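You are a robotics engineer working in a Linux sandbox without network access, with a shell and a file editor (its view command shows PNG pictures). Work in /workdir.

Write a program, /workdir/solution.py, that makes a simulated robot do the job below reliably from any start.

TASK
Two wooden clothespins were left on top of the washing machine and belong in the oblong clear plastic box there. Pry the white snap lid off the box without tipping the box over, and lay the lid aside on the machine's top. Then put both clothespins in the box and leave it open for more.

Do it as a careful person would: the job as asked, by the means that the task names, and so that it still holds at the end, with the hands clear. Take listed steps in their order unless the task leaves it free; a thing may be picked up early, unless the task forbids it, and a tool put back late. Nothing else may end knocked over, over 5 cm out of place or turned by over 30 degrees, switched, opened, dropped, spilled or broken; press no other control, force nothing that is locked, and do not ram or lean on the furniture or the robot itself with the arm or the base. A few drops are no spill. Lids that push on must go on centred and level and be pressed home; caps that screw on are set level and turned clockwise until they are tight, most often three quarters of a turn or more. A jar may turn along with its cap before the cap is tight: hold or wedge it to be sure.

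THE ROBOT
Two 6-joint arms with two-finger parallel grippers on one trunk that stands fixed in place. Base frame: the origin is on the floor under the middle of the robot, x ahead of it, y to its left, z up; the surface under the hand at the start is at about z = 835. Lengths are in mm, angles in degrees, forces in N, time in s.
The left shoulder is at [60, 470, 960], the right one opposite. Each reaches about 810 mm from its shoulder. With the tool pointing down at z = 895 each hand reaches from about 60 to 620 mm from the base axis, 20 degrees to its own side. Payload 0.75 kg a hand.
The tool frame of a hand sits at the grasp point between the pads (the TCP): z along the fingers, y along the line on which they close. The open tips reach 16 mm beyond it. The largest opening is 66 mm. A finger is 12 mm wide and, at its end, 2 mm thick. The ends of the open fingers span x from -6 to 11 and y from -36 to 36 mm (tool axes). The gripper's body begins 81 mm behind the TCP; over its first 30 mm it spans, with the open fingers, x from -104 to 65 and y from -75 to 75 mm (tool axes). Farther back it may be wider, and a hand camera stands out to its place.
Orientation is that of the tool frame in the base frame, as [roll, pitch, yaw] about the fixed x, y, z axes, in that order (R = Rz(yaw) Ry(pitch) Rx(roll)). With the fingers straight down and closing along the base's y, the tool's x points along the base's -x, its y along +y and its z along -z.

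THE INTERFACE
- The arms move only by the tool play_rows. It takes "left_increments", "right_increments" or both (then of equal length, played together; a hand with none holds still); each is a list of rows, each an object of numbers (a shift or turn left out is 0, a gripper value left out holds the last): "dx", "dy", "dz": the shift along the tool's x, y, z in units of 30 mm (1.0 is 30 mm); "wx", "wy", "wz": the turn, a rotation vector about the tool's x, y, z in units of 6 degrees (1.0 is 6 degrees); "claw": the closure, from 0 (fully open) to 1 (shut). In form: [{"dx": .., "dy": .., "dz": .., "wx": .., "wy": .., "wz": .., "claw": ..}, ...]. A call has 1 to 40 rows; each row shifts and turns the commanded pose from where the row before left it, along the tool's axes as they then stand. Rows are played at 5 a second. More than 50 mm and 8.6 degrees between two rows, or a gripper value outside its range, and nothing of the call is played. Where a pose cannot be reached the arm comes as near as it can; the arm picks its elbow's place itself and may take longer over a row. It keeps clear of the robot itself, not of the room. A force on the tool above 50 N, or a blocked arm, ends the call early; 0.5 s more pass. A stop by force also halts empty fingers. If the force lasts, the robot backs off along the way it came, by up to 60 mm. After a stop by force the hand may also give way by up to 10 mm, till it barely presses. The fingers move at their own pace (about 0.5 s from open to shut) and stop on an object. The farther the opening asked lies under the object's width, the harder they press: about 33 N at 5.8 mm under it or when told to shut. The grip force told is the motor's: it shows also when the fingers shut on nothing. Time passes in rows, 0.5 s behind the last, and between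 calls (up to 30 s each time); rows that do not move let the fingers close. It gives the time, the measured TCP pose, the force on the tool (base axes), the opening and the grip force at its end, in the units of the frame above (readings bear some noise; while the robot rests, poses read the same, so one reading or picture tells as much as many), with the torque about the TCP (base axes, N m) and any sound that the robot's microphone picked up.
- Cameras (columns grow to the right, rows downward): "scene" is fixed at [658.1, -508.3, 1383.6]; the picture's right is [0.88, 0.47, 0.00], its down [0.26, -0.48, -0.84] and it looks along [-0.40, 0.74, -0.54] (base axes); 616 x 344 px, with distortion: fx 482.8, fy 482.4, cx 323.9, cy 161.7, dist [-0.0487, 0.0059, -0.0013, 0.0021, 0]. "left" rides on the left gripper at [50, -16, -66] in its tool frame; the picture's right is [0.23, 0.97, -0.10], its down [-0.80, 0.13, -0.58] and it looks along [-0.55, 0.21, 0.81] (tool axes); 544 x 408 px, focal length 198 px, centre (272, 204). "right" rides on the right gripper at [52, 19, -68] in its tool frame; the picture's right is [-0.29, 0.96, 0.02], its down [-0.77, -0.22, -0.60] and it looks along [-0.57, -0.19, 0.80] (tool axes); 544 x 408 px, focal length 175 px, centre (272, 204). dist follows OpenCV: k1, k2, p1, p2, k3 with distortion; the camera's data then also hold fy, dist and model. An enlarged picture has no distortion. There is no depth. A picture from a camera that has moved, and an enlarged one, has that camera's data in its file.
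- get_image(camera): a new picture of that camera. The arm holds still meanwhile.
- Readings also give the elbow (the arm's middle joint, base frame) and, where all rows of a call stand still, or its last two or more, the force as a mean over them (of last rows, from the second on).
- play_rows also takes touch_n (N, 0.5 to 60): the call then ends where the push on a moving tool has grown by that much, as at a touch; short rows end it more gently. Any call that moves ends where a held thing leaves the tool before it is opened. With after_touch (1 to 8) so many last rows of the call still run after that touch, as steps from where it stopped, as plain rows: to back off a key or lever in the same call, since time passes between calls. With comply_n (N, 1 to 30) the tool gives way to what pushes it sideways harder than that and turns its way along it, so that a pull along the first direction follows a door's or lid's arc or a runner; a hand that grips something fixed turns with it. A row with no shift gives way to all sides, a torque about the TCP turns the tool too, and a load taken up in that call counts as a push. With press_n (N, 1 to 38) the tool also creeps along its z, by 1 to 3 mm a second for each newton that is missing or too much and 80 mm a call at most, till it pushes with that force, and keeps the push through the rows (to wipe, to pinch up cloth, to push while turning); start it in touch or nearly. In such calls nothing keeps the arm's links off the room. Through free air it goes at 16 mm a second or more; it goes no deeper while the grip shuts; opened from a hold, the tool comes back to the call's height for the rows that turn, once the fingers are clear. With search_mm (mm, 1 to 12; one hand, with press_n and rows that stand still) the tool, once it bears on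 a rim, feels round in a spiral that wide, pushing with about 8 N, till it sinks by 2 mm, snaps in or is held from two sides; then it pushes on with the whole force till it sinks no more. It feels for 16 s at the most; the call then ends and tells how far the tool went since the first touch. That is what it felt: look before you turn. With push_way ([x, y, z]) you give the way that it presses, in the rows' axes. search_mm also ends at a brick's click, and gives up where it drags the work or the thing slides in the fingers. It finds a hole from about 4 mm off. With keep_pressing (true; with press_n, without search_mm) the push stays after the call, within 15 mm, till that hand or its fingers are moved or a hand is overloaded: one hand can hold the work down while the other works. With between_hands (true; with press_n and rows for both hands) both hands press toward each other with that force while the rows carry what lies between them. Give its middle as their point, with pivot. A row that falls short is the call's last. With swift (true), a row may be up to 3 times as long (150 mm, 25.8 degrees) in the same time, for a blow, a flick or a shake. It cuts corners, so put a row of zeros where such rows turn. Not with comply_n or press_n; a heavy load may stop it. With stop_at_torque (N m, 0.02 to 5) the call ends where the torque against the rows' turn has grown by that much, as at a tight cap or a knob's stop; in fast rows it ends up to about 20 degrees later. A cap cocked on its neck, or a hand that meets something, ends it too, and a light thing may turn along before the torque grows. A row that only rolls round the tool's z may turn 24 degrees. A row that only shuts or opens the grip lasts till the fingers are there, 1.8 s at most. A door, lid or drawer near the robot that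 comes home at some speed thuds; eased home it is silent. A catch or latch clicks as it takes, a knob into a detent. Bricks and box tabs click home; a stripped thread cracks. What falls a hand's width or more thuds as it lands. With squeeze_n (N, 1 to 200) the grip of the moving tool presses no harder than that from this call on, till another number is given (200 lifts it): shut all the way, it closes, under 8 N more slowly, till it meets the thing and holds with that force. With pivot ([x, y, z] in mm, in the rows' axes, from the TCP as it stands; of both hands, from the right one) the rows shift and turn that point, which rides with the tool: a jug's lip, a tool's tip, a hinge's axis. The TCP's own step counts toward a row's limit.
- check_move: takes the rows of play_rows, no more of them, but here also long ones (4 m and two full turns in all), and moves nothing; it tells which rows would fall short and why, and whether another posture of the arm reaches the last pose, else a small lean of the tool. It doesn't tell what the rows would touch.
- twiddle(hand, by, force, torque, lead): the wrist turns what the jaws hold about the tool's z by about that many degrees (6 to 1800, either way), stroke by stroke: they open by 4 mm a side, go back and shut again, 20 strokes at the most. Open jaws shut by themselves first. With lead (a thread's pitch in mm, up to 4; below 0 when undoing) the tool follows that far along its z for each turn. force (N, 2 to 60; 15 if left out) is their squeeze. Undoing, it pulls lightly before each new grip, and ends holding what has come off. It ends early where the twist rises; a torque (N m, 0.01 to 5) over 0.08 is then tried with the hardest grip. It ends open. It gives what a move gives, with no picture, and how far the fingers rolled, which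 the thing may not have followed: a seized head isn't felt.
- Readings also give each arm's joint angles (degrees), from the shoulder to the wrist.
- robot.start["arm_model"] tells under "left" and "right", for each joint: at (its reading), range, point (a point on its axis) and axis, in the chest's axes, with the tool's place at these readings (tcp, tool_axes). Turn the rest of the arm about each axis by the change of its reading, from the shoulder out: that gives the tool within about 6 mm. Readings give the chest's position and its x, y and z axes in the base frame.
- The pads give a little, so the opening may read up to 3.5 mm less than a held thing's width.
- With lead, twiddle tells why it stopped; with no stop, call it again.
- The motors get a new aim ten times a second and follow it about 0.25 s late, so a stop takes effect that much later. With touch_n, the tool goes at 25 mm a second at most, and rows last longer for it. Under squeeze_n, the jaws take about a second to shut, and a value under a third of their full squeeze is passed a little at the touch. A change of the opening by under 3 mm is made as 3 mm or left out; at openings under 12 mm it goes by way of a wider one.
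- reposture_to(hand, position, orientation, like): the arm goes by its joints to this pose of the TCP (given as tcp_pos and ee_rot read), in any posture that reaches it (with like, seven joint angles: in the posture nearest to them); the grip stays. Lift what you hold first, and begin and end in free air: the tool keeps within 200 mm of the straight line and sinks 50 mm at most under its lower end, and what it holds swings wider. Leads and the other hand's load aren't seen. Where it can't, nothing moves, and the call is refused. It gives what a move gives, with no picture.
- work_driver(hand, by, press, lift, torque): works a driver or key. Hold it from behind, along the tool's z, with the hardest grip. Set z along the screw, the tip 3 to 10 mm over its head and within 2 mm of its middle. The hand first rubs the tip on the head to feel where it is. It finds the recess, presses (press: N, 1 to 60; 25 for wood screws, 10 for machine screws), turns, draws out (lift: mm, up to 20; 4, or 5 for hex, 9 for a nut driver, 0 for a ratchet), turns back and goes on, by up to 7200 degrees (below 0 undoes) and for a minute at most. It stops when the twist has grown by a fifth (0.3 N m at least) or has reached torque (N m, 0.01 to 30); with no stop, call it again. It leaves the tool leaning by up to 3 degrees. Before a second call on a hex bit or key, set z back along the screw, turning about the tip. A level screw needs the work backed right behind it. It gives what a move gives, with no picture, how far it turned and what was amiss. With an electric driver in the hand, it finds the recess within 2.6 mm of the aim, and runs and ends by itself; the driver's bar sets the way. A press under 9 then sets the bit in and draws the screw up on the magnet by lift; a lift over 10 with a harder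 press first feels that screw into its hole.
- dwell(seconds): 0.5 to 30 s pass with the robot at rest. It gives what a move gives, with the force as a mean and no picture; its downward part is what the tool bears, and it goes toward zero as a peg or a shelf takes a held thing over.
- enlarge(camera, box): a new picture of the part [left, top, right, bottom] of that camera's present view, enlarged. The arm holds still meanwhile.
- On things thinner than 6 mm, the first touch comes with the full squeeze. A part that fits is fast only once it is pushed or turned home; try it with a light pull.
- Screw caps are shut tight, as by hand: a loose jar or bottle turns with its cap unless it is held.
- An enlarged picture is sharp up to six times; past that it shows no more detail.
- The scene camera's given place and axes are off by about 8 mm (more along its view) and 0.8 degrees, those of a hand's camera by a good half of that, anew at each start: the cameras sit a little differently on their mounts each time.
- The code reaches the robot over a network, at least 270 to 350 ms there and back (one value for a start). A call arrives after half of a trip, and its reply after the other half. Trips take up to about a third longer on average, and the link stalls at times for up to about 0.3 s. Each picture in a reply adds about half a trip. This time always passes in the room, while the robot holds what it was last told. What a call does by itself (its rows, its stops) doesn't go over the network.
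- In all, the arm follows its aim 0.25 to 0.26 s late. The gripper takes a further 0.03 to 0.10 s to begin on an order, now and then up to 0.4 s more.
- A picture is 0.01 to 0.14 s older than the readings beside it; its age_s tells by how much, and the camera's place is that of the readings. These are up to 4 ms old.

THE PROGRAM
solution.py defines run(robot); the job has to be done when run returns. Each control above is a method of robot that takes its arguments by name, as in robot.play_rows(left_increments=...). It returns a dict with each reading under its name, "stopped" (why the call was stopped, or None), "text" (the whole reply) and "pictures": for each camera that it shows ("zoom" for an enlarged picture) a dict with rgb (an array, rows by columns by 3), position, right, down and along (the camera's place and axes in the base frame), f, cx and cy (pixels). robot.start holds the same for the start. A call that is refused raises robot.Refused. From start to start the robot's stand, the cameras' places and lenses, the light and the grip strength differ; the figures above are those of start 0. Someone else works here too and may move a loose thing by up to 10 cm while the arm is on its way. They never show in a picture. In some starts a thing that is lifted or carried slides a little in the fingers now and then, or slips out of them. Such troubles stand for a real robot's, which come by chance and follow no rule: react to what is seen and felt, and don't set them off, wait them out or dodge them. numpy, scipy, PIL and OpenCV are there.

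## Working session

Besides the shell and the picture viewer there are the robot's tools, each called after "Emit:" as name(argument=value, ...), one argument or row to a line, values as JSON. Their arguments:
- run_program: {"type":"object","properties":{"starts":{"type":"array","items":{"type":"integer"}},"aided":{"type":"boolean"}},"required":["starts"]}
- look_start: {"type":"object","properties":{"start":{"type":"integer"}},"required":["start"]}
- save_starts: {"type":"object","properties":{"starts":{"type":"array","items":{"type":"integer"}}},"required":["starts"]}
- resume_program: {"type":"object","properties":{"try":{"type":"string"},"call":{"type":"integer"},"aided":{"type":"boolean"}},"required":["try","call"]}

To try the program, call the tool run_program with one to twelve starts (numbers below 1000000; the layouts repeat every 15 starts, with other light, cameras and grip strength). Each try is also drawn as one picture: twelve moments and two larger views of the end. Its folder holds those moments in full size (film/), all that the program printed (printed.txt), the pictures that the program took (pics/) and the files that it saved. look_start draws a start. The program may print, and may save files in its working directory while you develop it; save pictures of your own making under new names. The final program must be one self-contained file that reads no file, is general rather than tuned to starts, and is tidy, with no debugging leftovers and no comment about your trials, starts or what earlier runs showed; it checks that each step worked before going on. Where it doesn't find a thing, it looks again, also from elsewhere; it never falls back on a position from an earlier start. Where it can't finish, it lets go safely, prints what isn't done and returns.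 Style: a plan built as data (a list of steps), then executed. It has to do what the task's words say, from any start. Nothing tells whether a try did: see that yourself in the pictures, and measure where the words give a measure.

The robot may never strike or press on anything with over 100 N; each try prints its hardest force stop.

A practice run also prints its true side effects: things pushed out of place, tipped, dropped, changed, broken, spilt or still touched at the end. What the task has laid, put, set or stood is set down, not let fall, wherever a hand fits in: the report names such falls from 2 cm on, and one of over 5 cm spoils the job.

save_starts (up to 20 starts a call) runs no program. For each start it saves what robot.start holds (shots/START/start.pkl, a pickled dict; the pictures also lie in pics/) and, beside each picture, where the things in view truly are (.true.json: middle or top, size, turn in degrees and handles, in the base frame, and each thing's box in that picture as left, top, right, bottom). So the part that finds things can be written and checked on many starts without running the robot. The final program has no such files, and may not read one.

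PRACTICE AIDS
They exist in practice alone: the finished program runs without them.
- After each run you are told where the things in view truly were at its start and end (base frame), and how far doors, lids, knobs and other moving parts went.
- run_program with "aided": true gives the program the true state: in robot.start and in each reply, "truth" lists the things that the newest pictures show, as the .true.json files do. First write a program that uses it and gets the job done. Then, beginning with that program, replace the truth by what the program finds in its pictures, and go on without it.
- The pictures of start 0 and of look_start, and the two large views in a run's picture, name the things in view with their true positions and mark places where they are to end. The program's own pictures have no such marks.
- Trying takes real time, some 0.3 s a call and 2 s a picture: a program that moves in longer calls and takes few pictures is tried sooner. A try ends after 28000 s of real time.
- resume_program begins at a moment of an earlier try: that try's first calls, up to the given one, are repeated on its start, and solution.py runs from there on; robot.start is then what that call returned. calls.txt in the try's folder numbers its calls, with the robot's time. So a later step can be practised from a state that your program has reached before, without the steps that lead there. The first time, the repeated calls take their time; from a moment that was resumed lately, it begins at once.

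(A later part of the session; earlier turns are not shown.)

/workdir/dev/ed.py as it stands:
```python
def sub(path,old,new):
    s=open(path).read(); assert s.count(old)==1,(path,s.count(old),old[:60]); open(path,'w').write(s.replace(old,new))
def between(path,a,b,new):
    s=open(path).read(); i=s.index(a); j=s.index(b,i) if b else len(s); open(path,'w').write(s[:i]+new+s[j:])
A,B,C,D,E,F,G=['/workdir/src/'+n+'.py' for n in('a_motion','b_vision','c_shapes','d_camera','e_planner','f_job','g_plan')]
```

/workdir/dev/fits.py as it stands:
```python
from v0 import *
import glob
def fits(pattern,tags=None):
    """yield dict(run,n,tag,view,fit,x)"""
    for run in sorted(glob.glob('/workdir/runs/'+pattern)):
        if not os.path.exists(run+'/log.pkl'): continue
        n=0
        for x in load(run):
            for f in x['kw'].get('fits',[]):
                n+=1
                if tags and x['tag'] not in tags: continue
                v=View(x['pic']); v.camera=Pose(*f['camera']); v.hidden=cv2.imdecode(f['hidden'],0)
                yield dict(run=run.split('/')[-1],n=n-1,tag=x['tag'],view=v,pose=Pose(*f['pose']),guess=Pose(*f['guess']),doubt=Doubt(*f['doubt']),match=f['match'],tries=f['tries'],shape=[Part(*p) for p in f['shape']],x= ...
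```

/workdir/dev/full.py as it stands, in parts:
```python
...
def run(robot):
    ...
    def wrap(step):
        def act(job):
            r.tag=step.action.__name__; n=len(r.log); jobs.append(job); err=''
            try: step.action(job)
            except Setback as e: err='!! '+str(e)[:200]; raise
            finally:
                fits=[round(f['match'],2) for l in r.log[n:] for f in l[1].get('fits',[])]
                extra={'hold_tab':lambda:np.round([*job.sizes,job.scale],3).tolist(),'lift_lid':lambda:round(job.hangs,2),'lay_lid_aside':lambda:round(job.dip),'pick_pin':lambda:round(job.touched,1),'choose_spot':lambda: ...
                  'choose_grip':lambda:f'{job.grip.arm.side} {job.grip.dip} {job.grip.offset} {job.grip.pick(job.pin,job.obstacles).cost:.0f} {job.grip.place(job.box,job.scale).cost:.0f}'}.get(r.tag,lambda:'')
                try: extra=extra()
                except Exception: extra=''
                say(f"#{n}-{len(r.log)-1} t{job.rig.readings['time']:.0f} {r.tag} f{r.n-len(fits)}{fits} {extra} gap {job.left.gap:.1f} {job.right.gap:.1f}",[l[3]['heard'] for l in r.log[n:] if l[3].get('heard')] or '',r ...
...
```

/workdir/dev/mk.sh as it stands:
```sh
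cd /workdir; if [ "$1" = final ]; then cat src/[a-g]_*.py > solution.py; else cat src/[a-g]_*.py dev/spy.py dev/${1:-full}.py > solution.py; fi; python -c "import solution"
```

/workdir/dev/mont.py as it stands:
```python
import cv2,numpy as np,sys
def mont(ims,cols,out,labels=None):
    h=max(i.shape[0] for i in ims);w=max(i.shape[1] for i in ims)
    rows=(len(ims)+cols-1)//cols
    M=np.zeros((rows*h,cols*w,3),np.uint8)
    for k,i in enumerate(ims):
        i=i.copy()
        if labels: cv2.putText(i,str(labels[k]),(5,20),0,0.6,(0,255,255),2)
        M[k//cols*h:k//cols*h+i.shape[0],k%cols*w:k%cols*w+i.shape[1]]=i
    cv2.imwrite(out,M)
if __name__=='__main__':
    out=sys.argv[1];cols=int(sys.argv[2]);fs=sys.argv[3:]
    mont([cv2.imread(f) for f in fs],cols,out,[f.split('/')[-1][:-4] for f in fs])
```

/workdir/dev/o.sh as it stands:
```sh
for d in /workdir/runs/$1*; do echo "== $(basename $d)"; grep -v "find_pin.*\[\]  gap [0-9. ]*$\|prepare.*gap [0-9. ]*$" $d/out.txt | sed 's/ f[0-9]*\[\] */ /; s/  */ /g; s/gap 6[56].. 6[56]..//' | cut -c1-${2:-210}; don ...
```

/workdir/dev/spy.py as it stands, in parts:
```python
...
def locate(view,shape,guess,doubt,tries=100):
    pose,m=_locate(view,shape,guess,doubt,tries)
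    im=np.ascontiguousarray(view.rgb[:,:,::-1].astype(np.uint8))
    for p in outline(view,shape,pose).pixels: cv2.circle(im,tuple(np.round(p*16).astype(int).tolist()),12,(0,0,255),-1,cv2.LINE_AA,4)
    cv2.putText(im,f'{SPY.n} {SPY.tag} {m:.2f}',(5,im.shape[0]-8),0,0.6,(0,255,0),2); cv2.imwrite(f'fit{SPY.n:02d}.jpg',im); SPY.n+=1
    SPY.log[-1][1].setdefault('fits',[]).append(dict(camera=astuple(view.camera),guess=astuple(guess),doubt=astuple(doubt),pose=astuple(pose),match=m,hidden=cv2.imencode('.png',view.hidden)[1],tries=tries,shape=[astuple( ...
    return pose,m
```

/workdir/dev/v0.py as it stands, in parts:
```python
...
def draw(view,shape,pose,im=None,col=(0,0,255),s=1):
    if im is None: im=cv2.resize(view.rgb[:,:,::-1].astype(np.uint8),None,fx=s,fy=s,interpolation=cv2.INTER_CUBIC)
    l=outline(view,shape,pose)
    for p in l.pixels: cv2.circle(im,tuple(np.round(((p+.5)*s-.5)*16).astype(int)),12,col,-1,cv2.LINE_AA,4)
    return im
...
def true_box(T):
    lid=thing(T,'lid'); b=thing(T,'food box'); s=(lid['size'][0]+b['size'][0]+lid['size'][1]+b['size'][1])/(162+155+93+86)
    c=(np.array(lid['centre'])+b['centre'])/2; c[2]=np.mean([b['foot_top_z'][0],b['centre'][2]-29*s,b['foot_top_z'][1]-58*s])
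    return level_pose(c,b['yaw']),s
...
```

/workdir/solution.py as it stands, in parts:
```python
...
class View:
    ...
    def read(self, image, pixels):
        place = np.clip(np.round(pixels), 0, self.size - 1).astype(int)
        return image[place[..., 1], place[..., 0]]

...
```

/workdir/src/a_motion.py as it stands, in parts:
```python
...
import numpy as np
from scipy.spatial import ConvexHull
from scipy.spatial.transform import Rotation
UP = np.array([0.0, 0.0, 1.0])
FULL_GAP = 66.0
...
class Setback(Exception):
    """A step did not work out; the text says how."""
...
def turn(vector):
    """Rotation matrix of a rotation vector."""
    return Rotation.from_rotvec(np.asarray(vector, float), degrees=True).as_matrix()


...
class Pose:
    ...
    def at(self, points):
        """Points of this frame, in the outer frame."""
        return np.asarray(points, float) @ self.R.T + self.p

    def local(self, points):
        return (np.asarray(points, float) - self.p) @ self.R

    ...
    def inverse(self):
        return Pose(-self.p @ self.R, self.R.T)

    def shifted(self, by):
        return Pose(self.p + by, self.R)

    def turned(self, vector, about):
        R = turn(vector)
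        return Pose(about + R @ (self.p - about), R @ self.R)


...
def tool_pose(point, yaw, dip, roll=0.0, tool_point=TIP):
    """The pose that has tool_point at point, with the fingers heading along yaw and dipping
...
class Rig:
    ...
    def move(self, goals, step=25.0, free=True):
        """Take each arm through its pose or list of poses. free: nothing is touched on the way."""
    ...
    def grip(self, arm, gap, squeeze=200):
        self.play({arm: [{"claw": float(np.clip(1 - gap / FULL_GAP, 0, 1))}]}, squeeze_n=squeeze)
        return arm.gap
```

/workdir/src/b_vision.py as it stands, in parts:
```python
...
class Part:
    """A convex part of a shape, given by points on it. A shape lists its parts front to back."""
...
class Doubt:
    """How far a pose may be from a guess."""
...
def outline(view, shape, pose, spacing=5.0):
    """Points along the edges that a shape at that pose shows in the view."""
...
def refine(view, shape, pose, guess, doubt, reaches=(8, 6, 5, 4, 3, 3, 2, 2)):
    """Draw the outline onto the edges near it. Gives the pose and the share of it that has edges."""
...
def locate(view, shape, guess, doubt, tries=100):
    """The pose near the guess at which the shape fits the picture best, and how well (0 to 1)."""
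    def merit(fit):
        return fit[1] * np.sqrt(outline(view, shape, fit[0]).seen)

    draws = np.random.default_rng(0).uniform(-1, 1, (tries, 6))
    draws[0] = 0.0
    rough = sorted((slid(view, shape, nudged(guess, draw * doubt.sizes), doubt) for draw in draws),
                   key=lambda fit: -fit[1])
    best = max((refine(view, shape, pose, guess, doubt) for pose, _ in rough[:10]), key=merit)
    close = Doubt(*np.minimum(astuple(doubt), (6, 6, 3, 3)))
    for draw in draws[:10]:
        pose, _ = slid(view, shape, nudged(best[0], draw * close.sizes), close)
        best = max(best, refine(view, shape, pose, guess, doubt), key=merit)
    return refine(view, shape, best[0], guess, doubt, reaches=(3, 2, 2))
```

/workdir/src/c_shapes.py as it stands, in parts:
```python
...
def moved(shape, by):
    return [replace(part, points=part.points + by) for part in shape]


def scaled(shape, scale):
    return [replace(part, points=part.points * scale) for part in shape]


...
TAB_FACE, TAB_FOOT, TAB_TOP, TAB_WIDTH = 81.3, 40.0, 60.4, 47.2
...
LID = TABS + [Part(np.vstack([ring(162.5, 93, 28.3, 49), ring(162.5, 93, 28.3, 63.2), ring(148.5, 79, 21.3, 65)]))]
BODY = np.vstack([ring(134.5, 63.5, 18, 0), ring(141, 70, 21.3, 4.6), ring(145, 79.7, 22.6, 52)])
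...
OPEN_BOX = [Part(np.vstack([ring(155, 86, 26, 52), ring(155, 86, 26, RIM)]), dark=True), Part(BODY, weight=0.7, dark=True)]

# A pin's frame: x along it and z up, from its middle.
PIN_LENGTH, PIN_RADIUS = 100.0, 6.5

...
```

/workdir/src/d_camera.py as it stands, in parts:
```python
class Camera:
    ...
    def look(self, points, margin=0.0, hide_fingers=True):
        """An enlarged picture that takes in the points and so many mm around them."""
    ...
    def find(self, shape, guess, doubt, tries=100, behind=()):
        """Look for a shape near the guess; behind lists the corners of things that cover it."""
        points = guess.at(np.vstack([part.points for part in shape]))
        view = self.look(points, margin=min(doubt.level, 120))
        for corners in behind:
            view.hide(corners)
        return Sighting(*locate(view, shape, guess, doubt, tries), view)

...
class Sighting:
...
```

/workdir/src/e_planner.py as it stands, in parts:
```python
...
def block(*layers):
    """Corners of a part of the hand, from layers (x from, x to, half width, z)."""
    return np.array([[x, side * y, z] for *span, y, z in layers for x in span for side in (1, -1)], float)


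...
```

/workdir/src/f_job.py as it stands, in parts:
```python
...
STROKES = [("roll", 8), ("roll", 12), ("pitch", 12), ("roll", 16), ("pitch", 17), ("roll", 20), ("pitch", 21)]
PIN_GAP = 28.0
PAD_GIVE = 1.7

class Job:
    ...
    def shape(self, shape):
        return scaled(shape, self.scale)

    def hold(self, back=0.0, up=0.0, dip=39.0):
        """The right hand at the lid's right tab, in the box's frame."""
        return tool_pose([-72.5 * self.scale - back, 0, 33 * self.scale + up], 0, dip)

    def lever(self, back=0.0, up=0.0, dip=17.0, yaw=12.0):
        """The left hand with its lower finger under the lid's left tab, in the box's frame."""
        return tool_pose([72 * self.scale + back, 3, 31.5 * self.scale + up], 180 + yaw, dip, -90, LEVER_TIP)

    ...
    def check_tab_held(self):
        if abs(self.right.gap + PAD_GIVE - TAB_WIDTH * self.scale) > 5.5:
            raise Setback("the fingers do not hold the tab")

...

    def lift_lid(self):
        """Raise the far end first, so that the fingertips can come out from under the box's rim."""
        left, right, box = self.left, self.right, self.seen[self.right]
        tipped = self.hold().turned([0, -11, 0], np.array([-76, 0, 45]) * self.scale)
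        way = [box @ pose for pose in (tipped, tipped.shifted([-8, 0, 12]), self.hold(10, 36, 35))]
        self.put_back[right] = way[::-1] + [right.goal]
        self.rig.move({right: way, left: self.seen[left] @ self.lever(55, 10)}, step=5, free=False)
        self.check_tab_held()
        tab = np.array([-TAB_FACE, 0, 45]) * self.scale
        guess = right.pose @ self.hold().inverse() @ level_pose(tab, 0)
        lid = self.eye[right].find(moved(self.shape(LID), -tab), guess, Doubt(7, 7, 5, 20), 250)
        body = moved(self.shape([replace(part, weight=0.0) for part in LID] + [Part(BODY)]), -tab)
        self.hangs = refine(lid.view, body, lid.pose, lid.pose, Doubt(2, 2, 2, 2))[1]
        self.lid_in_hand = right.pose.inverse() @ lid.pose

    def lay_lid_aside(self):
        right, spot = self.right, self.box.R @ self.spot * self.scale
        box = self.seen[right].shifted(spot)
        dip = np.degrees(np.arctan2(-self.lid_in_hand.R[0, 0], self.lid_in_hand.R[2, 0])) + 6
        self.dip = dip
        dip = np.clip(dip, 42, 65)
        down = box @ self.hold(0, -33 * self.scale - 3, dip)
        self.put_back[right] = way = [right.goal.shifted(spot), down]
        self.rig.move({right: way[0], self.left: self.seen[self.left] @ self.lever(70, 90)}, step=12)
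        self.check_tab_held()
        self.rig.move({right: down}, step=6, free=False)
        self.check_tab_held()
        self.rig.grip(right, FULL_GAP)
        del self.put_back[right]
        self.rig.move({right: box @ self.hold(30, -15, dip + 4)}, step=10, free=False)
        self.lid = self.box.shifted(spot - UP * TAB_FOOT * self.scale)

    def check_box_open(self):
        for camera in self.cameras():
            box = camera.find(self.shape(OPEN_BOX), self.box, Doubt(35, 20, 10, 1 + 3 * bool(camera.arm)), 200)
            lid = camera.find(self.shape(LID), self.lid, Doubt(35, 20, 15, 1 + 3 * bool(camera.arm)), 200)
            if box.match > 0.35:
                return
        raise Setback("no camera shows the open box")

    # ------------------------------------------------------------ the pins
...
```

Emit:
run_program(
  starts=[0,3,12],
  aided=true,
)

```text
start 0: the program crashed; ended at 67 s after 30 calls; force stops 0; side effects: none; picture: runs/020_start0/film.png
truly, at the start (base frame, mm): food box middle [416.0, -8.0, 877.0], turned 96.0 degrees; wooden clothespin middle [438.0, 168.0, 854.0], turned 96.0 degrees; wooden clothespin middle [534.0, 173.0, 854.0], turned -161.0 degrees; lid middle [416.0, -8.0, 906.0], turned 96.0 degrees; washing machine program dial middle [290.0, 4.0, 773.0], turned to -0.0 degrees (shut 0.0, open 315.0); washing machine power button middle [314.0, -149.0, 757.0], slid to -0.0 (shut 0.0, open 2.0); washing machine soap drawer middle [362.0, 193.0, 766.0], slid to 0.0 (shut 0.0, open 200.0); washing machine start button middle [325.0, -254.0, 757.0], slid to -0.0 (shut 0.0, open 2.0)
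truly, at the end (base frame, mm): food box middle [412.0, -9.0, 877.0], turned 96.0 degrees; wooden clothespin middle [438.0, 168.0, 854.0], turned 96.0 degrees; food box top [412.0, -9.0, 851.0], turned 96.0 degrees; wooden clothespin middle [534.0, 173.0, 854.0], turned -161.0 degrees; washing machine soap drawer middle [362.0, 193.0, 766.0], slid to 0.0 (shut 0.0, open 200.0); washing machine program dial middle [290.0, 4.0, 773.0], turned to -0.0 degrees (shut 0.0, open 315.0); washing machine start button middle [325.0, -254.0, 757.0], slid to -0.0 (shut 0.0, open 2.0); cider vinegar bottle middle [757.0, 172.0, 954.0], turned -44.0 degrees; lid middle [553.0, -90.0, 865.0], turned 95.0 degrees; washing machine power button middle [314.0, -149.0, 757.0], slid to -0.0 (shut 0.0, open 2.0); pillar candle middle [778.0, 60.0, 882.0], turned 44.0 degrees; hand towel middle [466.0, 653.0, 858.0], its own corners [[616.0, 567.0, 850.0], [617.0, 575.0, 856.0], [620.0, 582.0, 862.0], [602.0, 565.0, 866.0]], 26% lying open
truly, parts that move: washing machine program dial turns from 0 (shut) to 315 (open) degrees: -0 at the start, -0 to -0 on the way, -0 at the end; washing machine power button slides from 0 (shut) to 2 (open) mm: -0 at the start, -0 to -0 on the way, -0 at the end; washing machine soap drawer slides from 0 (shut) to 200 (open) mm: 0 at the start, 0 to 0 on the way, 0 at the end; washing machine start button slides from 0 (shut) to 2 (open) mm: -0 at the start, -0 to -0 on the way, -0 at the end; tumble dryer start button slides from 0 (shut) to 2 (open) mm: -0 at the start, -0 to -0 on the way, -0 at the end
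Traceback (most recent call last):
  File "solution.py", line 1205, in run
    try: _run(r)
         ~~~~^^^
  File "solution.py", line 1139, in run
    step.action(job)
    ~~~~~~~~~~~^^^^^
  File "solution.py", line 1194, in act
    try: step.action(job)
         ~~~~~~~~~~~^^^^^
  File "solution.py", line 1056, in pick_pin
    pin = self.sight_pin(pin, 50)
  File "solution.py", line 1033, in sight_pin
    pin, length = trace_pin(view, pin if pin.R[:, 0] @ guess.R[:, 0] > 0 else pin.turned(UP * 180, pin.p))
                  ~~~~~~~~~^^^^^^^^^^^^^^^^^^^^^^^^^^^^^^^^^^^^^^^^^^^^^^^^^^^^^^^^^^^^^^^^^^^^^^^^^^^^^^^
  File "solution.py", line 1173, in trace_pin
    pin,n=_trace(view,pin0); im=np.ascontiguousarray(view.rgb[:,:,::-1].astype(np.uint8))
          ~~~~~~^^^^^^^^^^^
  File "solution.py", line 594, in trace_pin
    pieces, _ = ndimage.label(ndimage.binary_closing(widths > 4, iterations=2))
                ^^^^^^^
NameError: name 'ndimage' is not defined

start 3: the program crashed; ended at 94 s after 45 calls; force stops 0; side effects: none; picture: runs/020_start3/film.png
truly, at the start (base frame, mm): food box middle [430.0, -175.0, 885.0], turned 84.0 degrees; wooden clothespin middle [487.0, -8.0, 862.0], turned 84.0 degrees; wooden clothespin middle [584.0, -25.0, 862.0], turned 179.0 degrees; lid middle [430.0, -175.0, 914.0], turned 84.0 degrees; washing machine power button middle [301.0, -293.0, 766.0], slid to -0.0 (shut 0.0, open 2.0); washing machine soap drawer middle [418.0, 32.0, 775.0], slid to 0.0 (shut 0.0, open 200.0); washing machine program dial middle [308.0, -138.0, 782.0], turned to -0.0 degrees (shut 0.0, open 315.0); white vinegar bottle middle [748.0, -391.0, 962.0], turned -142.0 degrees
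truly, at the end (base frame, mm): food box middle [432.0, -177.0, 885.0], turned 81.0 degrees; wooden clothespin middle [487.0, -8.0, 862.0], turned 84.0 degrees; wooden clothespin middle [584.0, -25.0, 862.0], turned 179.0 degrees; washing machine soap drawer middle [418.0, 32.0, 775.0], slid to 0.0 (shut 0.0, open 200.0); washing machine program dial middle [308.0, -138.0, 782.0], turned to -0.0 degrees (shut 0.0, open 315.0); lid middle [544.0, -289.0, 874.0], turned 85.0 degrees; washing machine power button middle [301.0, -293.0, 766.0], slid to -0.0 (shut 0.0, open 2.0); pillar candle middle [790.0, -260.0, 890.0], turned 76.0 degrees; tumble dryer program dial middle [352.0, 491.0, 782.0], turned to -0.0 degrees (shut 0.0, open 315.0)
truly, parts that move: washing machine power button slides from 0 (shut) to 2 (open) mm: -0 at the start, -0 to -0 on the way, -0 at the end; washing machine soap drawer slides from 0 (shut) to 200 (open) mm: 0 at the start, 0 to 0 on the way, 0 at the end; washing machine program dial turns from 0 (shut) to 315 (open) degrees: -0 at the start, -0 to -0 on the way, -0 at the end; tumble dryer start button slides from 0 (shut) to 2 (open) mm: -0 at the start, -0 to -0 on the way, -0 at the end; tumble dryer program dial turns from 0 (shut) to 315 (open) degrees: -0 at the start, -0 to -0 on the way, -0 at the end; washing machine start button slides from 0 (shut) to 2 (open) mm: -0 at the start, -0 to -0 on the way, -0 at the end
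Traceback (most recent call last):
  File "solution.py", line 1205, in run
    try: _run(r)
         ~~~~^^^
  File "solution.py", line 1139, in run
    step.action(job)
    ~~~~~~~~~~~^^^^^
  File "solution.py", line 1194, in act
    try: step.action(job)
         ~~~~~~~~~~~^^^^^
  File "solution.py", line 1056, in pick_pin
    pin = self.sight_pin(pin, 50)
  File "solution.py", line 1033, in sight_pin
    pin, length = trace_pin(view, pin if pin.R[:, 0] @ guess.R[:, 0] > 0 else pin.turned(UP * 180, pin.p))
                  ~~~~~~~~~^^^^^^^^^^^^^^^^^^^^^^^^^^^^^^^^^^^^^^^^^^^^^^^^^^^^^^^^^^^^^^^^^^^^^^^^^^^^^^^
  File "solution.py", line 1173, in trace_pin
    pin,n=_trace(view,pin0); im=np.ascontiguousarray(view.rgb[:,:,::-1].astype(np.uint8))
          ~~~~~~^^^^^^^^^^^
  File "solution.py", line 594, in trace_pin
    pieces, _ = ndimage.label(ndimage.binary_closing(widths > 4, iterations=2))
                ^^^^^^^
NameError: name 'ndimage' is not defined

start 12: the program crashed; ended at 172 s after 86 calls; force stops 0; side effects: none; picture: runs/020_start12/film.png
truly, at the start (base frame, mm): food box middle [480.0, -64.0, 880.0], turned 93.0 degrees; wooden clothespin middle [510.0, 111.0, 858.0], turned 93.0 degrees; wooden clothespin middle [605.0, 119.0, 858.0], turned -166.0 degrees; lid middle [480.0, -64.0, 908.0], turned 93.0 degrees; washing machine program dial middle [355.0, -46.0, 778.0], turned to -0.0 degrees (shut 0.0, open 315.0); washing machine power button middle [372.0, -200.0, 762.0], slid to -0.0 (shut 0.0, open 2.0); washing machine soap drawer middle [436.0, 140.0, 771.0], slid to 0.0 (shut 0.0, open 200.0); washing machine start button middle [378.0, -305.0, 762.0], slid to -0.0 (shut 0.0, open 2.0)
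truly, at the end (base frame, mm): food box middle [506.0, -139.0, 880.0], turned 88.0 degrees; wooden clothespin middle [510.0, 111.0, 858.0], turned 93.0 degrees; wooden clothespin middle [602.0, 124.0, 858.0], turned -163.0 degrees; lid middle [506.0, -139.0, 909.0], turned 89.0 degrees; washing machine soap drawer middle [436.0, 140.0, 771.0], slid to 0.0 (shut 0.0, open 200.0); washing machine program dial middle [355.0, -46.0, 778.0], turned to -0.0 degrees (shut 0.0, open 315.0); green goblet middle [769.0, 7.0, 926.0], turned 41.0 degrees; washing machine power button middle [372.0, -200.0, 762.0], slid to -0.0 (shut 0.0, open 2.0); empty canning jar middle [817.0, 142.0, 913.0], turned 84.0 degrees; pillar candle middle [834.0, -62.0, 888.0], turned 102.0 degrees; tumble dryer power button middle [315.0, 428.0, 762.0], slid to -0.0 (shut 0.0, open 2.0); peaches jar middle [829.0, -181.0, 940.0], turned 104.0 degrees; washing machine start button middle [378.0, -305.0, 762.0], slid to -0.0 (shut 0.0, open 2.0)
truly, parts that move: washing machine program dial turns from 0 (shut) to 315 (open) degrees: -0 at the start, -0 to -0 on the way, -0 at the end; washing machine power button slides from 0 (shut) to 2 (open) mm: -0 at the start, -0 to -0 on the way, -0 at the end; washing machine soap drawer slides from 0 (shut) to 200 (open) mm: 0 at the start, 0 to 0 on the way, 0 at the end; washing machine start button slides from 0 (shut) to 2 (open) mm: -0 at the start, -0 to -0 on the way, -0 at the end; tumble dryer start button slides from 0 (shut) to 2 (open) mm: -0 at the start, -0 to -0 on the way, -0 at the end; tumble dryer power button slides from 0 (shut) to 2 (open) mm: -0 at the start, -0 to -0 on the way, -0 at the end
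Could not see that the box is open: no camera shows the open box.
Traceback (most recent call last):
  File "solution.py", line 1205, in run
    try: _run(r)
         ~~~~^^^
  File "solution.py", line 1139, in run
    step.action(job)
    ~~~~~~~~~~~^^^^^
  File "solution.py", line 1194, in act
    try: step.action(job)
         ~~~~~~~~~~~^^^^^
  File "solution.py", line 1056, in pick_pin
    pin = self.sight_pin(pin, 50)
  File "solution.py", line 1033, in sight_pin
    pin, length = trace_pin(view, pin if pin.R[:, 0] @ guess.R[:, 0] > 0 else pin.turned(UP * 180, pin.p))
                  ~~~~~~~~~^^^^^^^^^^^^^^^^^^^^^^^^^^^^^^^^^^^^^^^^^^^^^^^^^^^^^^^^^^^^^^^^^^^^^^^^^^^^^^^
  File "solution.py", line 1173, in trace_pin
    pin,n=_trace(view,pin0); im=np.ascontiguousarray(view.rgb[:,:,::-1].astype(np.uint8))
          ~~~~~~^^^^^^^^^^^
  File "solution.py", line 594, in trace_pin
    pieces, _ = ndimage.label(ndimage.binary_closing(widths > 4, iterations=2))
                ^^^^^^^
NameError: name 'ndimage' is not defined
```

```bash
cd /workdir && sh dev/o.sh 020
```

```text
== 020_start0
#3-3 t0 find_box f2[0.7]  
#4-3 t0 choose_spot [-100. -122. 0.]  
#4-9 t17 close_in f3[0.64, 0.66, 0.76, 0.71]  
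#10-11 t23 hold_tab [1.04, 1.038, 1.038] gap 66.1 47.3 box[417,-7,877]y96t0 lid[417,-7,906]y96t0 
#12-17 t34 pry f7[0.74] gap 66.1 47.0 ['pop'] box[417,-8,877]y96t0 lid[418,-8,913]y96t4 
#18-19 t37 lift_lid f8[0.72] 0.1 gap 66.1 47.0 box[412,-9,877]y96t0 lid[417,-23,953]y96t8 
#20-23 t48 lay_lid_aside 60  box[412,-9,877]y96t0 lid[553,-90,865]y95t0 
#24-26 t57 check_box_open f9[0.63, 0.8]  
#28-27 t57 choose_grip left 80 30 0 5  
#28-30 t67 pick_pin  box[412,-9,877]y96t0 pin[438,168,854]y96t0 pin[534,173,854]y-161t0 
== 020_start12
#3-3 t0 find_box f2[0.83]  
#4-3 t0 choose_spot [ -60. -122. 0.]  
#4-9 t17 close_in f3[0.67, 0.57, 0.78, 0.61]  
#10-11 t23 hold_tab [0.98, 0.995, 0.995] gap 66.0 45.3 box[482,-62,880]y92t0 lid[482,-62,908]y92t0 
#12-18 t36 pry f7[0.78] gap 66.0 45.3 ['pop'] box[483,-63,880]y92t0 lid[483,-63,911]y92t2 
#19-20 t39 lift_lid f8[0.78] 0.27 gap 66.0 45.3 box[481,-75,918]y92t4 lid[481,-78,948]y93t5 
#21-24 t50 lay_lid_aside 55  box[614,-108,880]y92t0 lid[613,-108,909]y92t0 
#25-46 t87 check_box_open f9[0.23, 0.84, 0.03, 0.47, 0.19, 0.39, 0.13, 0.98, 0.11, 0.39]  !! no camera shows the open box
#50-50 t94 find_box f19[0.82]  
#51-50 t94 choose_spot [-40. 122. 0.]  
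#51-56 t108 close_in f20[0.7, 0.55, 0.76, 0.52]  
#57-58 t113 hold_tab [0.998, 0.996, 0.998] gap 66.0 45.5 box[616,-104,880]y91t0 lid[615,-105,909]y91t0 
#59-58 t113 pry gap 66.0 45.5 box[616,-104,880]y91t0 lid[615,-105,909]y91t0 
#59-60 t117 lift_lid f24[0.81] 0.16 gap 66.0 45.5 box[611,-119,898]y91t2 lid[611,-120,928]y91t4 
#61-64 t127 lay_lid_aside 54  box[506,-139,880]y88t0 lid[506,-139,909]y89t0 box[752,122,1391]y-87t0 
#65-81 t157 check_box_open f25[0.19, 0.79, 0.02, 0.67, 0.23, 0.49, 0.4, 0.7]  
#84-83 t162 choose_grip right 48 30 1 15  
#84-86 t172 pick_pin  box[506,-139,880]y88t0 pin[510,111,858]y93t0 pin[602,124,858]y-163t0 
== 020_start3
#3-3 t0 find_box f2[0.74]  
#4-3 t0 choose_spot [-100. -122. 0.]  
#4-9 t16 close_in f3[0.73, 0.71, 0.79, 0.78]  
#10-11 t22 hold_tab [1.031, 1.009, 1.031] gap 66.0 48.0 box[432,-176,885]y84t0 lid[432,-176,914]y84t0 
#12-32 t60 pry f7[0.79, 0.8, 0.79] gap 66.0 48.0 ['pop'] box[435,-178,885]y83t0 lid[433,-182,930]y83t11 
#33-34 t64 lift_lid f10[0.62] 0.12 gap 66.0 48.0 box[432,-177,885]y81t0 lid[430,-198,974]y84t16 
#35-38 t75 lay_lid_aside 46  box[432,-177,885]y81t0 lid[544,-289,874]y85t0 
#39-41 t83 check_box_open f11[0.68, 0.83]  
#43-42 t83 choose_grip right 88 30 4 7  
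#43-45 t93 pick_pin  box[432,-177,885]y81t0 pin[487,-8,862]y84t0 pin[584,-25,862]y179t0 
```

```bash
cd /workdir && sed -i 's/^from scipy.spatial import ConvexHull/from scipy import ndimage\nfrom scipy.spatial import ConvexHull/' src/a_motion.py && cat > dev/lint.py <<'E'
import ast,builtins,sys
t=ast.parse(open('/workdir/solution.py').read()); d=set(dir(builtins)); used=set(); top=set()
for n in ast.walk(t):
    if isinstance(n,(ast.FunctionDef,ast.ClassDef)): d.add(n.name); top.add(n.name)
    elif isinstance(n,ast.arg): d.add(n.arg)
    elif isinstance(n,ast.alias): d.add(n.asname or n.name); top.add(n.asname or n.name)
    elif isinstance(n,ast.ExceptHandler): d.add(n.name)
    elif isinstance(n,ast.Name):
        (used if isinstance(n.ctx,ast.Load) else d).add(n.id)
        if not isinstance(n.ctx,ast.Load): top.add(n.id)
attrs={n.attr for n in ast.walk(t) if isinstance(n,ast.Attribute) and isinstance(n.ctx,ast.Load)}
stored={n.attr for n in ast.walk(t) if isinstance(n,ast.Attribute) and not isinstance(n.ctx,ast.Load)}
selfs={n.attr for n in ast.walk(t) if isinstance(n,ast.Attribute) and isinstance(n.value,ast.Name) and n.value.id in('self','Job')}
print('undefined',used-d,selfs-stored-top,'unused',{x for x in (top|stored)-used-attrs if x[0]!='_'})
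E
echo 'python dev/lint.py' >> dev/mk.sh; python dev/mont.py dev/m1.png 3 runs/020_start0/fit08.jpg runs/020_start3/fit10.jpg runs/020_start12/fit{07,08,24,31}.jpg; cat runs/020_start12/calls.txt | sed -n 10,26p | cut -c1-150
```

```text
10 20.9 s play_rows
11 22.6 s play_rows
12 24.1 s play_rows
13 24.5 s enlarge
14 27.3 s play_rows
15 29.2 s play_rows
16 30.6 s play_rows
17 32.7 s play_rows
18 36.0 s play_rows
19 39.4 s play_rows
20 39.7 s enlarge
21 43.7 s play_rows
22 47.1 s play_rows
23 48.3 s play_rows
24 50.0 s play_rows
25 57.6 s play_rows
26 58.0 s enlarge
```

View /workdir/dev/m1.png

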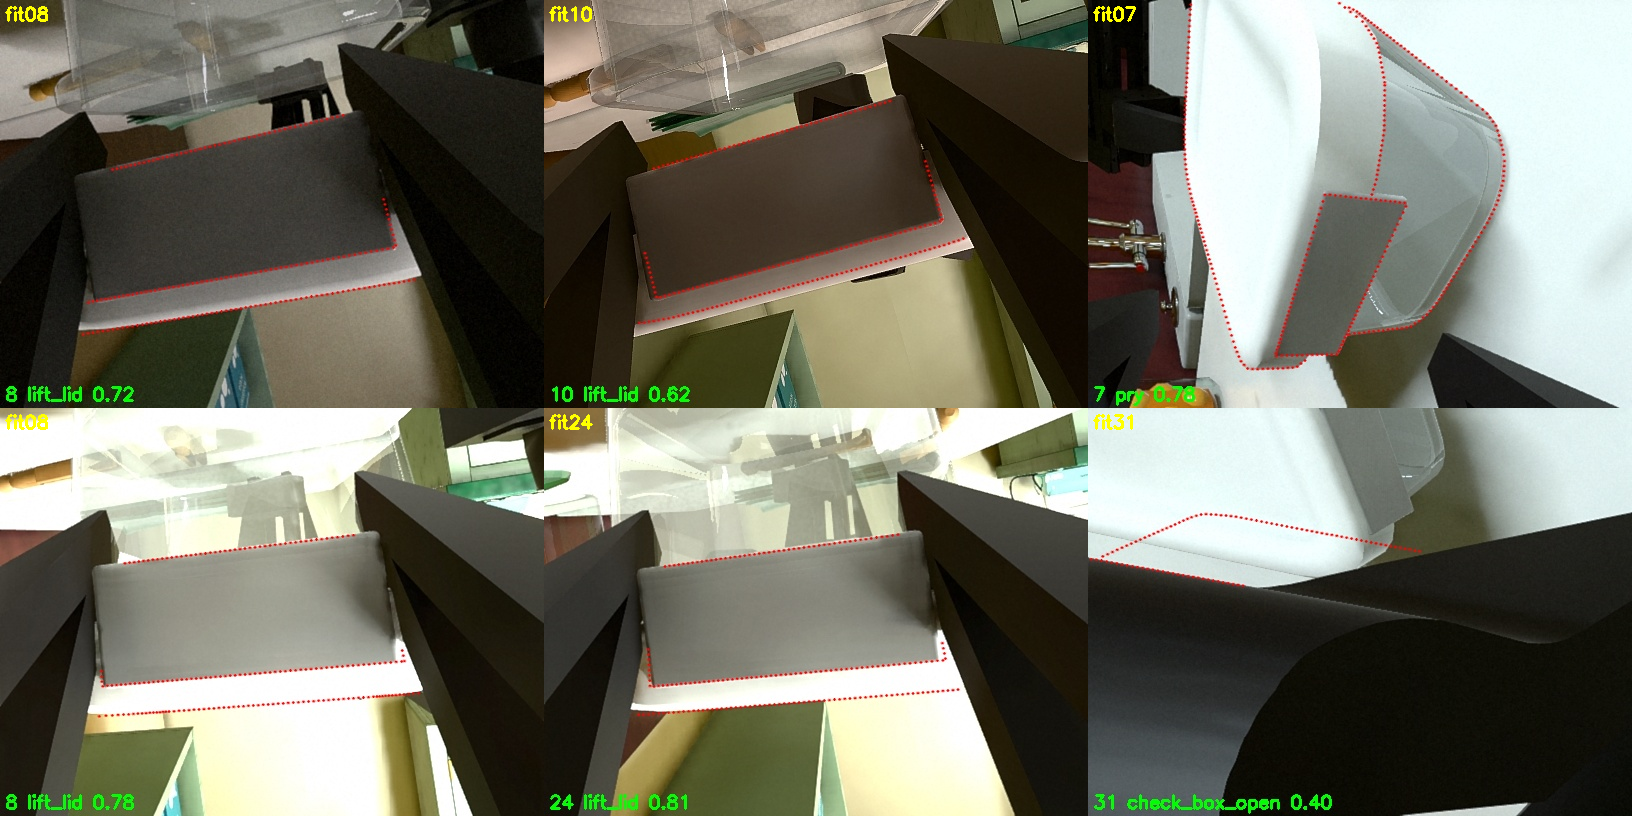

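```bash
cd /workdir/dev; python - <<'X'
from ed import *
sub(B,"    return refine(view, shape, best[0], guess, doubt, reaches=(3, 2, 2))","""    pose, match = refine(view, shape, best[0], guess, doubt, reaches=(3, 2, 2))
    return pose, match * min(outline(view, shape, pose).seen / 0.4, 1.0)""")
sub(F,"tool_pose([-72.5 * self.scale - back, 0, 33 * self.scale + up], 0, dip)","tool_pose([-76 * self.scale - back, 0, HOLD_HEIGHT * self.scale + up], 0, dip)")
sub(F,"PIN_GAP = 28.0\n","HOLD_HEIGHT = 36.0\nPIN_GAP = 28.0\n")
between(F,'    def lift_lid','    def check_box_open','''    def lift_lid(self):
        """Raise the far end first, so that the fingertips come out from under the box's rim.
        If the box comes along, set it down and take the tab less deeply."""
        left, right, box = self.left, self.right, self.seen[self.left]
        tipped = self.hold().turned([0, -9, 0], np.array([-76, 0, 42]) * self.scale)
        for _ in range(3):
            seat = right.goal
            self.seen[right] = seat @ self.hold().inverse()
            way = [self.seen[right] @ pose for pose in (tipped, tipped.shifted([-6, 0, 12]), self.hold(8, 32, 35))]
            self.put_back[right] = way[::-1] + [seat]
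            self.rig.move({right: way, left: box @ self.lever(70, 35)}, step=5, free=False)
            self.check_tab_held()
            view = self.eye[left].look(box.at(block((-85, 85, 50, 0), (-85, 85, 50, 140))), margin=10)
            body, match = locate(view, self.shape(BOX_FOOT), box.shifted(UP * 12), Doubt(15, 22, 5, 6), 250)
            self.hangs = box.local(body.at([70, 0, 0]))[2]
            if match > 0.3 and box.local(body.at([70, 0, 0]))[2] < 12:
                self.lid_slope = self.slope_of_lid(view, box)
                return
            self.rig.move({right: self.put_back.pop(right)}, step=5, free=False)
            self.rig.grip(right, right.gap + 10)
            self.rig.move({right: self.seen[right] @ self.hold(3.5, 1)}, step=5, free=False)
            self.rig.grip(right, 0)
            self.check_tab_held()
        raise Setback("the box does not stay behind")

    def slope_of_lid(self, view, box):
        """How steeply the lifted lid rises from the hand that holds it."""
        tab = np.array([-TAB_FACE, 0, 45]) * self.scale
        guess = box @ Pose(tab + (-8, 0, 32), turn([0, -10, 0]))
        lid, match = locate(view, moved(self.shape(LID), -tab), guess, Doubt(8, 6, 5, 14), 250)
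        return np.degrees(np.arcsin(lid.R[:, 0] @ box.R[:, 2])) if match > 0.35 else 12.0

    def lay_lid_aside(self):
        """Carry the lid to its place and set it down, far end first."""
        right, spot = self.right, self.box.R @ self.spot * self.scale
        box, dip = self.seen[right].shifted(spot), np.clip(39 + self.lid_slope, 42, 65)
        down = box @ self.hold(0, -HOLD_HEIGHT * self.scale - 3, dip)
        self.put_back[right] = way = [right.goal.shifted(spot), down]
        self.rig.move({right: way[0]}, step=12)
        self.check_tab_held()
        self.rig.move({right: down}, step=6, free=False)
        self.check_tab_held()
        self.rig.grip(right, FULL_GAP)
        del self.put_back[right]
        self.rig.move({right: box @ self.hold(30, -15, dip + 4)}, step=10, free=False)
        self.lid = self.box.shifted(spot - UP * TAB_FOOT * self.scale)

''')
sub(C,"\n# A pin's frame","BOX_FOOT = [replace(OPEN_BOX[0], weight=0.1), Part(BODY, dark=True)]\n\n# A pin's frame")
sub('full.py',"'lift_lid':lambda:round(job.hangs,2),'lay_lid_aside':lambda:round(job.dip),","'lift_lid':lambda:(round(job.hangs),round(job.lid_slope)),")
X
sh mk.sh
cat > t.py <<'E'
from fits import *
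for f in fits('0[12][09]*',['lift_lid','pry','prepare_hands']):
    if f['tag']=='prepare_hands': print('cal',round(f['match'],2),round(outline(f['view'],f['shape'],f['pose']).seen,2),end='; ')
    elif f['cam']=='left':
        k=true_box(f['x']['start']['truth'])[1]; b=f['guess'] if f['tag']=='lift_lid' else f['pose']
        P,m=locate(f['view'],scaled(BOX_FOOT,k),b.shifted(UP*(12 if f['tag']=='lift_lid' else -20)),Doubt(15,22,5,6),250); print(f['run'],f['tag'],round(m,2),b.local(P.at([70,0,0])))
E
python t.py
```

```text
undefined set() set() unused {'home', 'on_level', 'thing', 'time'}Traceback (most recent call last):
  File "/workdir/dev/t.py", line 2, in <module>
    for f in fits('0[12][09]*',['lift_lid','pry','prepare_hands']):
             ~~~~^^^^^^^^^^^^^^^^^^^^^^^^^^^^^^^^^^^^^^^^^^^^^^^^^
  File "/workdir/dev/fits.py", line 8, in fits
    for x in load(run):
             ~~~~^^^^^
  File "/workdir/dev/logs.py", line 12, in load
    p=dict(p); p['rgb']=cv2.imdecode(p['rgb'],1)
                                     ~^^^^^^^
KeyError: 'rgb'
```

```bash
cd /workdir/dev; sed -i "s#sorted(glob.glob('/workdir/runs/'+pattern))#sorted(r for p in pattern.split() for r in glob.glob('/workdir/runs/'+p))#" fits.py; sed -i "s/0\[12\]\[09\]\*/019* 020*/" t.py; python t.py
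```

```text
cal 0.96 0.35; cal 0.94 0.25; 019_start0 pry 0.58 [ 55.9  -4.8 -10.4]
019_start0 lift_lid 0.57 [ 56.1   1.8 -11.6]
cal 0.98 0.32; cal 0.96 0.3; 019_start12 pry 0.55 [ 58.   -3.1 -13.9]
019_start12 lift_lid 0.5 [ 60.7   3.6 -12.9]
cal 0.98 0.26; cal 0.94 0.28; 019_start3 pry 0.54 [63.1 -1.6 -5.1]
019_start3 pry 0.49 [59.  -2.5 -8. ]
019_start3 pry 0.48 [63.4 -1.5 -4.4]
019_start3 pry 0.44 [63.4 -1.7 -4.6]
019_start3 lift_lid 0.56 [78.   1.8 -8.1]
019_start3 lift_lid 0.58 [ 67.5   3.7 -18.7]
cal 0.96 0.35; cal 0.94 0.25; 020_start0 pry 0.54 [62.1 -2.3 -6.3]
cal 0.98 0.32; cal 0.96 0.3; 020_start12 pry 0.61 [63.9 -1.1 -4.5]
cal 0.98 0.26; cal 0.94 0.28; 020_start3 pry 0.6 [64.5 -1.4 -4.3]
020_start3 pry 0.48 [60.2 -1.8 -8. ]
020_start3 pry 0.46 [64.6 -1.1 -4.1]
```

```bash
cd /workdir/dev; python - <<'X'
from ed import *
sub(B,"""    pose, match = refine(view, shape, best[0], guess, doubt, reaches=(3, 2, 2))
    return pose, match * min(outline(view, shape, pose).seen / 0.4, 1.0)""","    return refine(view, shape, best[0], guess, doubt, reaches=(3, 2, 2))")
sub(D,"        return Sighting(*locate(view, shape, guess, doubt, tries), view)","""        pose, match = locate(view, shape, guess, doubt, tries)
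        return Sighting(pose, match * min(outline(view, shape, pose).seen / 0.45, 1.0), view)""")
X
sh mk.sh
cat > t.py <<'E'
from fits import *
ims=[]
for f in fits('019*',['lift_lid']):
        k=true_box(f['x']['start']['truth'])[1]; b=f['guess']
        P,m=locate(f['view'],scaled(BOX_FOOT,k),b.shifted(UP*12),Doubt(15,22,5,6),250); ims.append(draw(f['view'],scaled(BOX_FOOT,k),P,s=1.3))
mont(ims,2,'m1.png')
for f in fits('020*',['close_in','pry']): print(f['cam'][0],round(outline(f['view'],f['shape'],f['pose']).seen,2),end=' ')
E
python t.py
```

```text
undefined set() set() unused {'home', 'on_level', 'time', 'thing'}
l 0.97 r 1.0 l 1.0 r 0.95 l 1.0 l 1.0 r 1.0 l 1.0 r 0.97 l 0.87 l 1.0 r 1.0 l 1.0 r 0.99 l 1.0 r 0.86 l 1.0 r 1.0 l 0.91 l 0.91 l 0.93 
```

View /workdir/dev/m1.png

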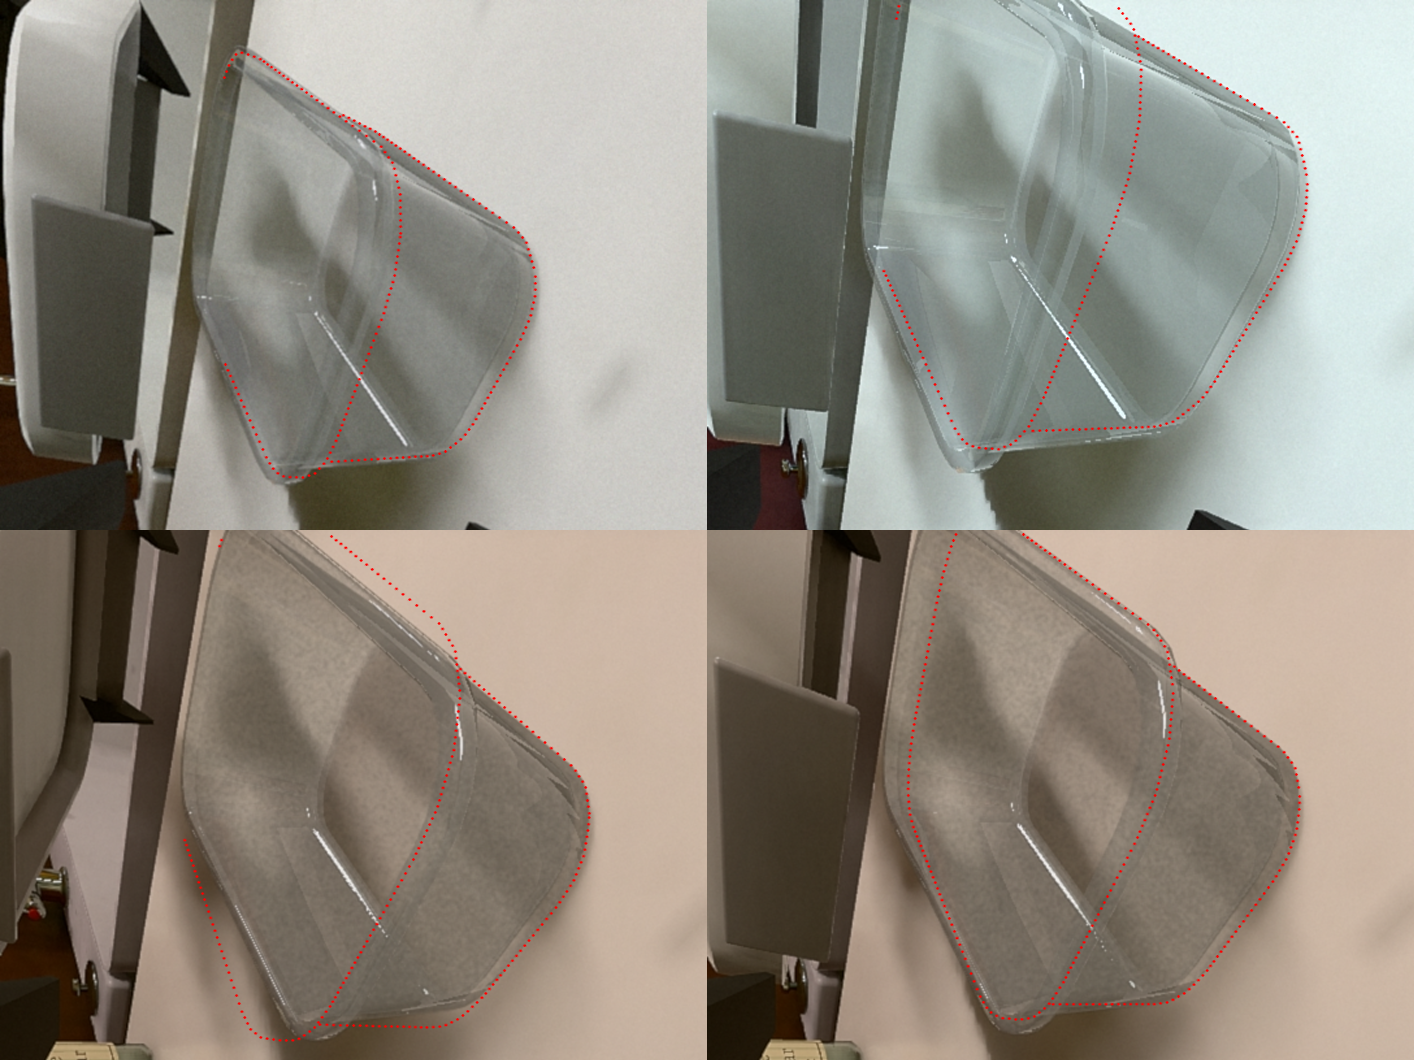

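```bash
cd /workdir/dev; python - <<'X'
from ed import *
between(F,"            body, match = locate(view, self.shape(BOX_FOOT)","                self.lid_slope =","            if self.box_stands(view, box):\n")
sub(F,"    def slope_of_lid",'''    def box_stands(self, view, box):
        """Whether the foot of the box's left end is still seen down on the machine."""
        body, match = locate(view, self.shape(BOX_FOOT), box.shifted(UP * 12), Doubt(15, 22, 5, 6), 250)
        eye, foot = box.local([view.camera.p, body.at([70, 0, 0])])
        self.hangs = eye[2] + (foot[2] - eye[2]) * (70 - eye[0]) / (foot[0] - eye[0])
        return match > 0.3 and self.hangs < 18

    def slope_of_lid''')
X
sh mk.sh
```

```text
undefined set() set() unused {'thing', 'on_level', 'home', 'time'}
```

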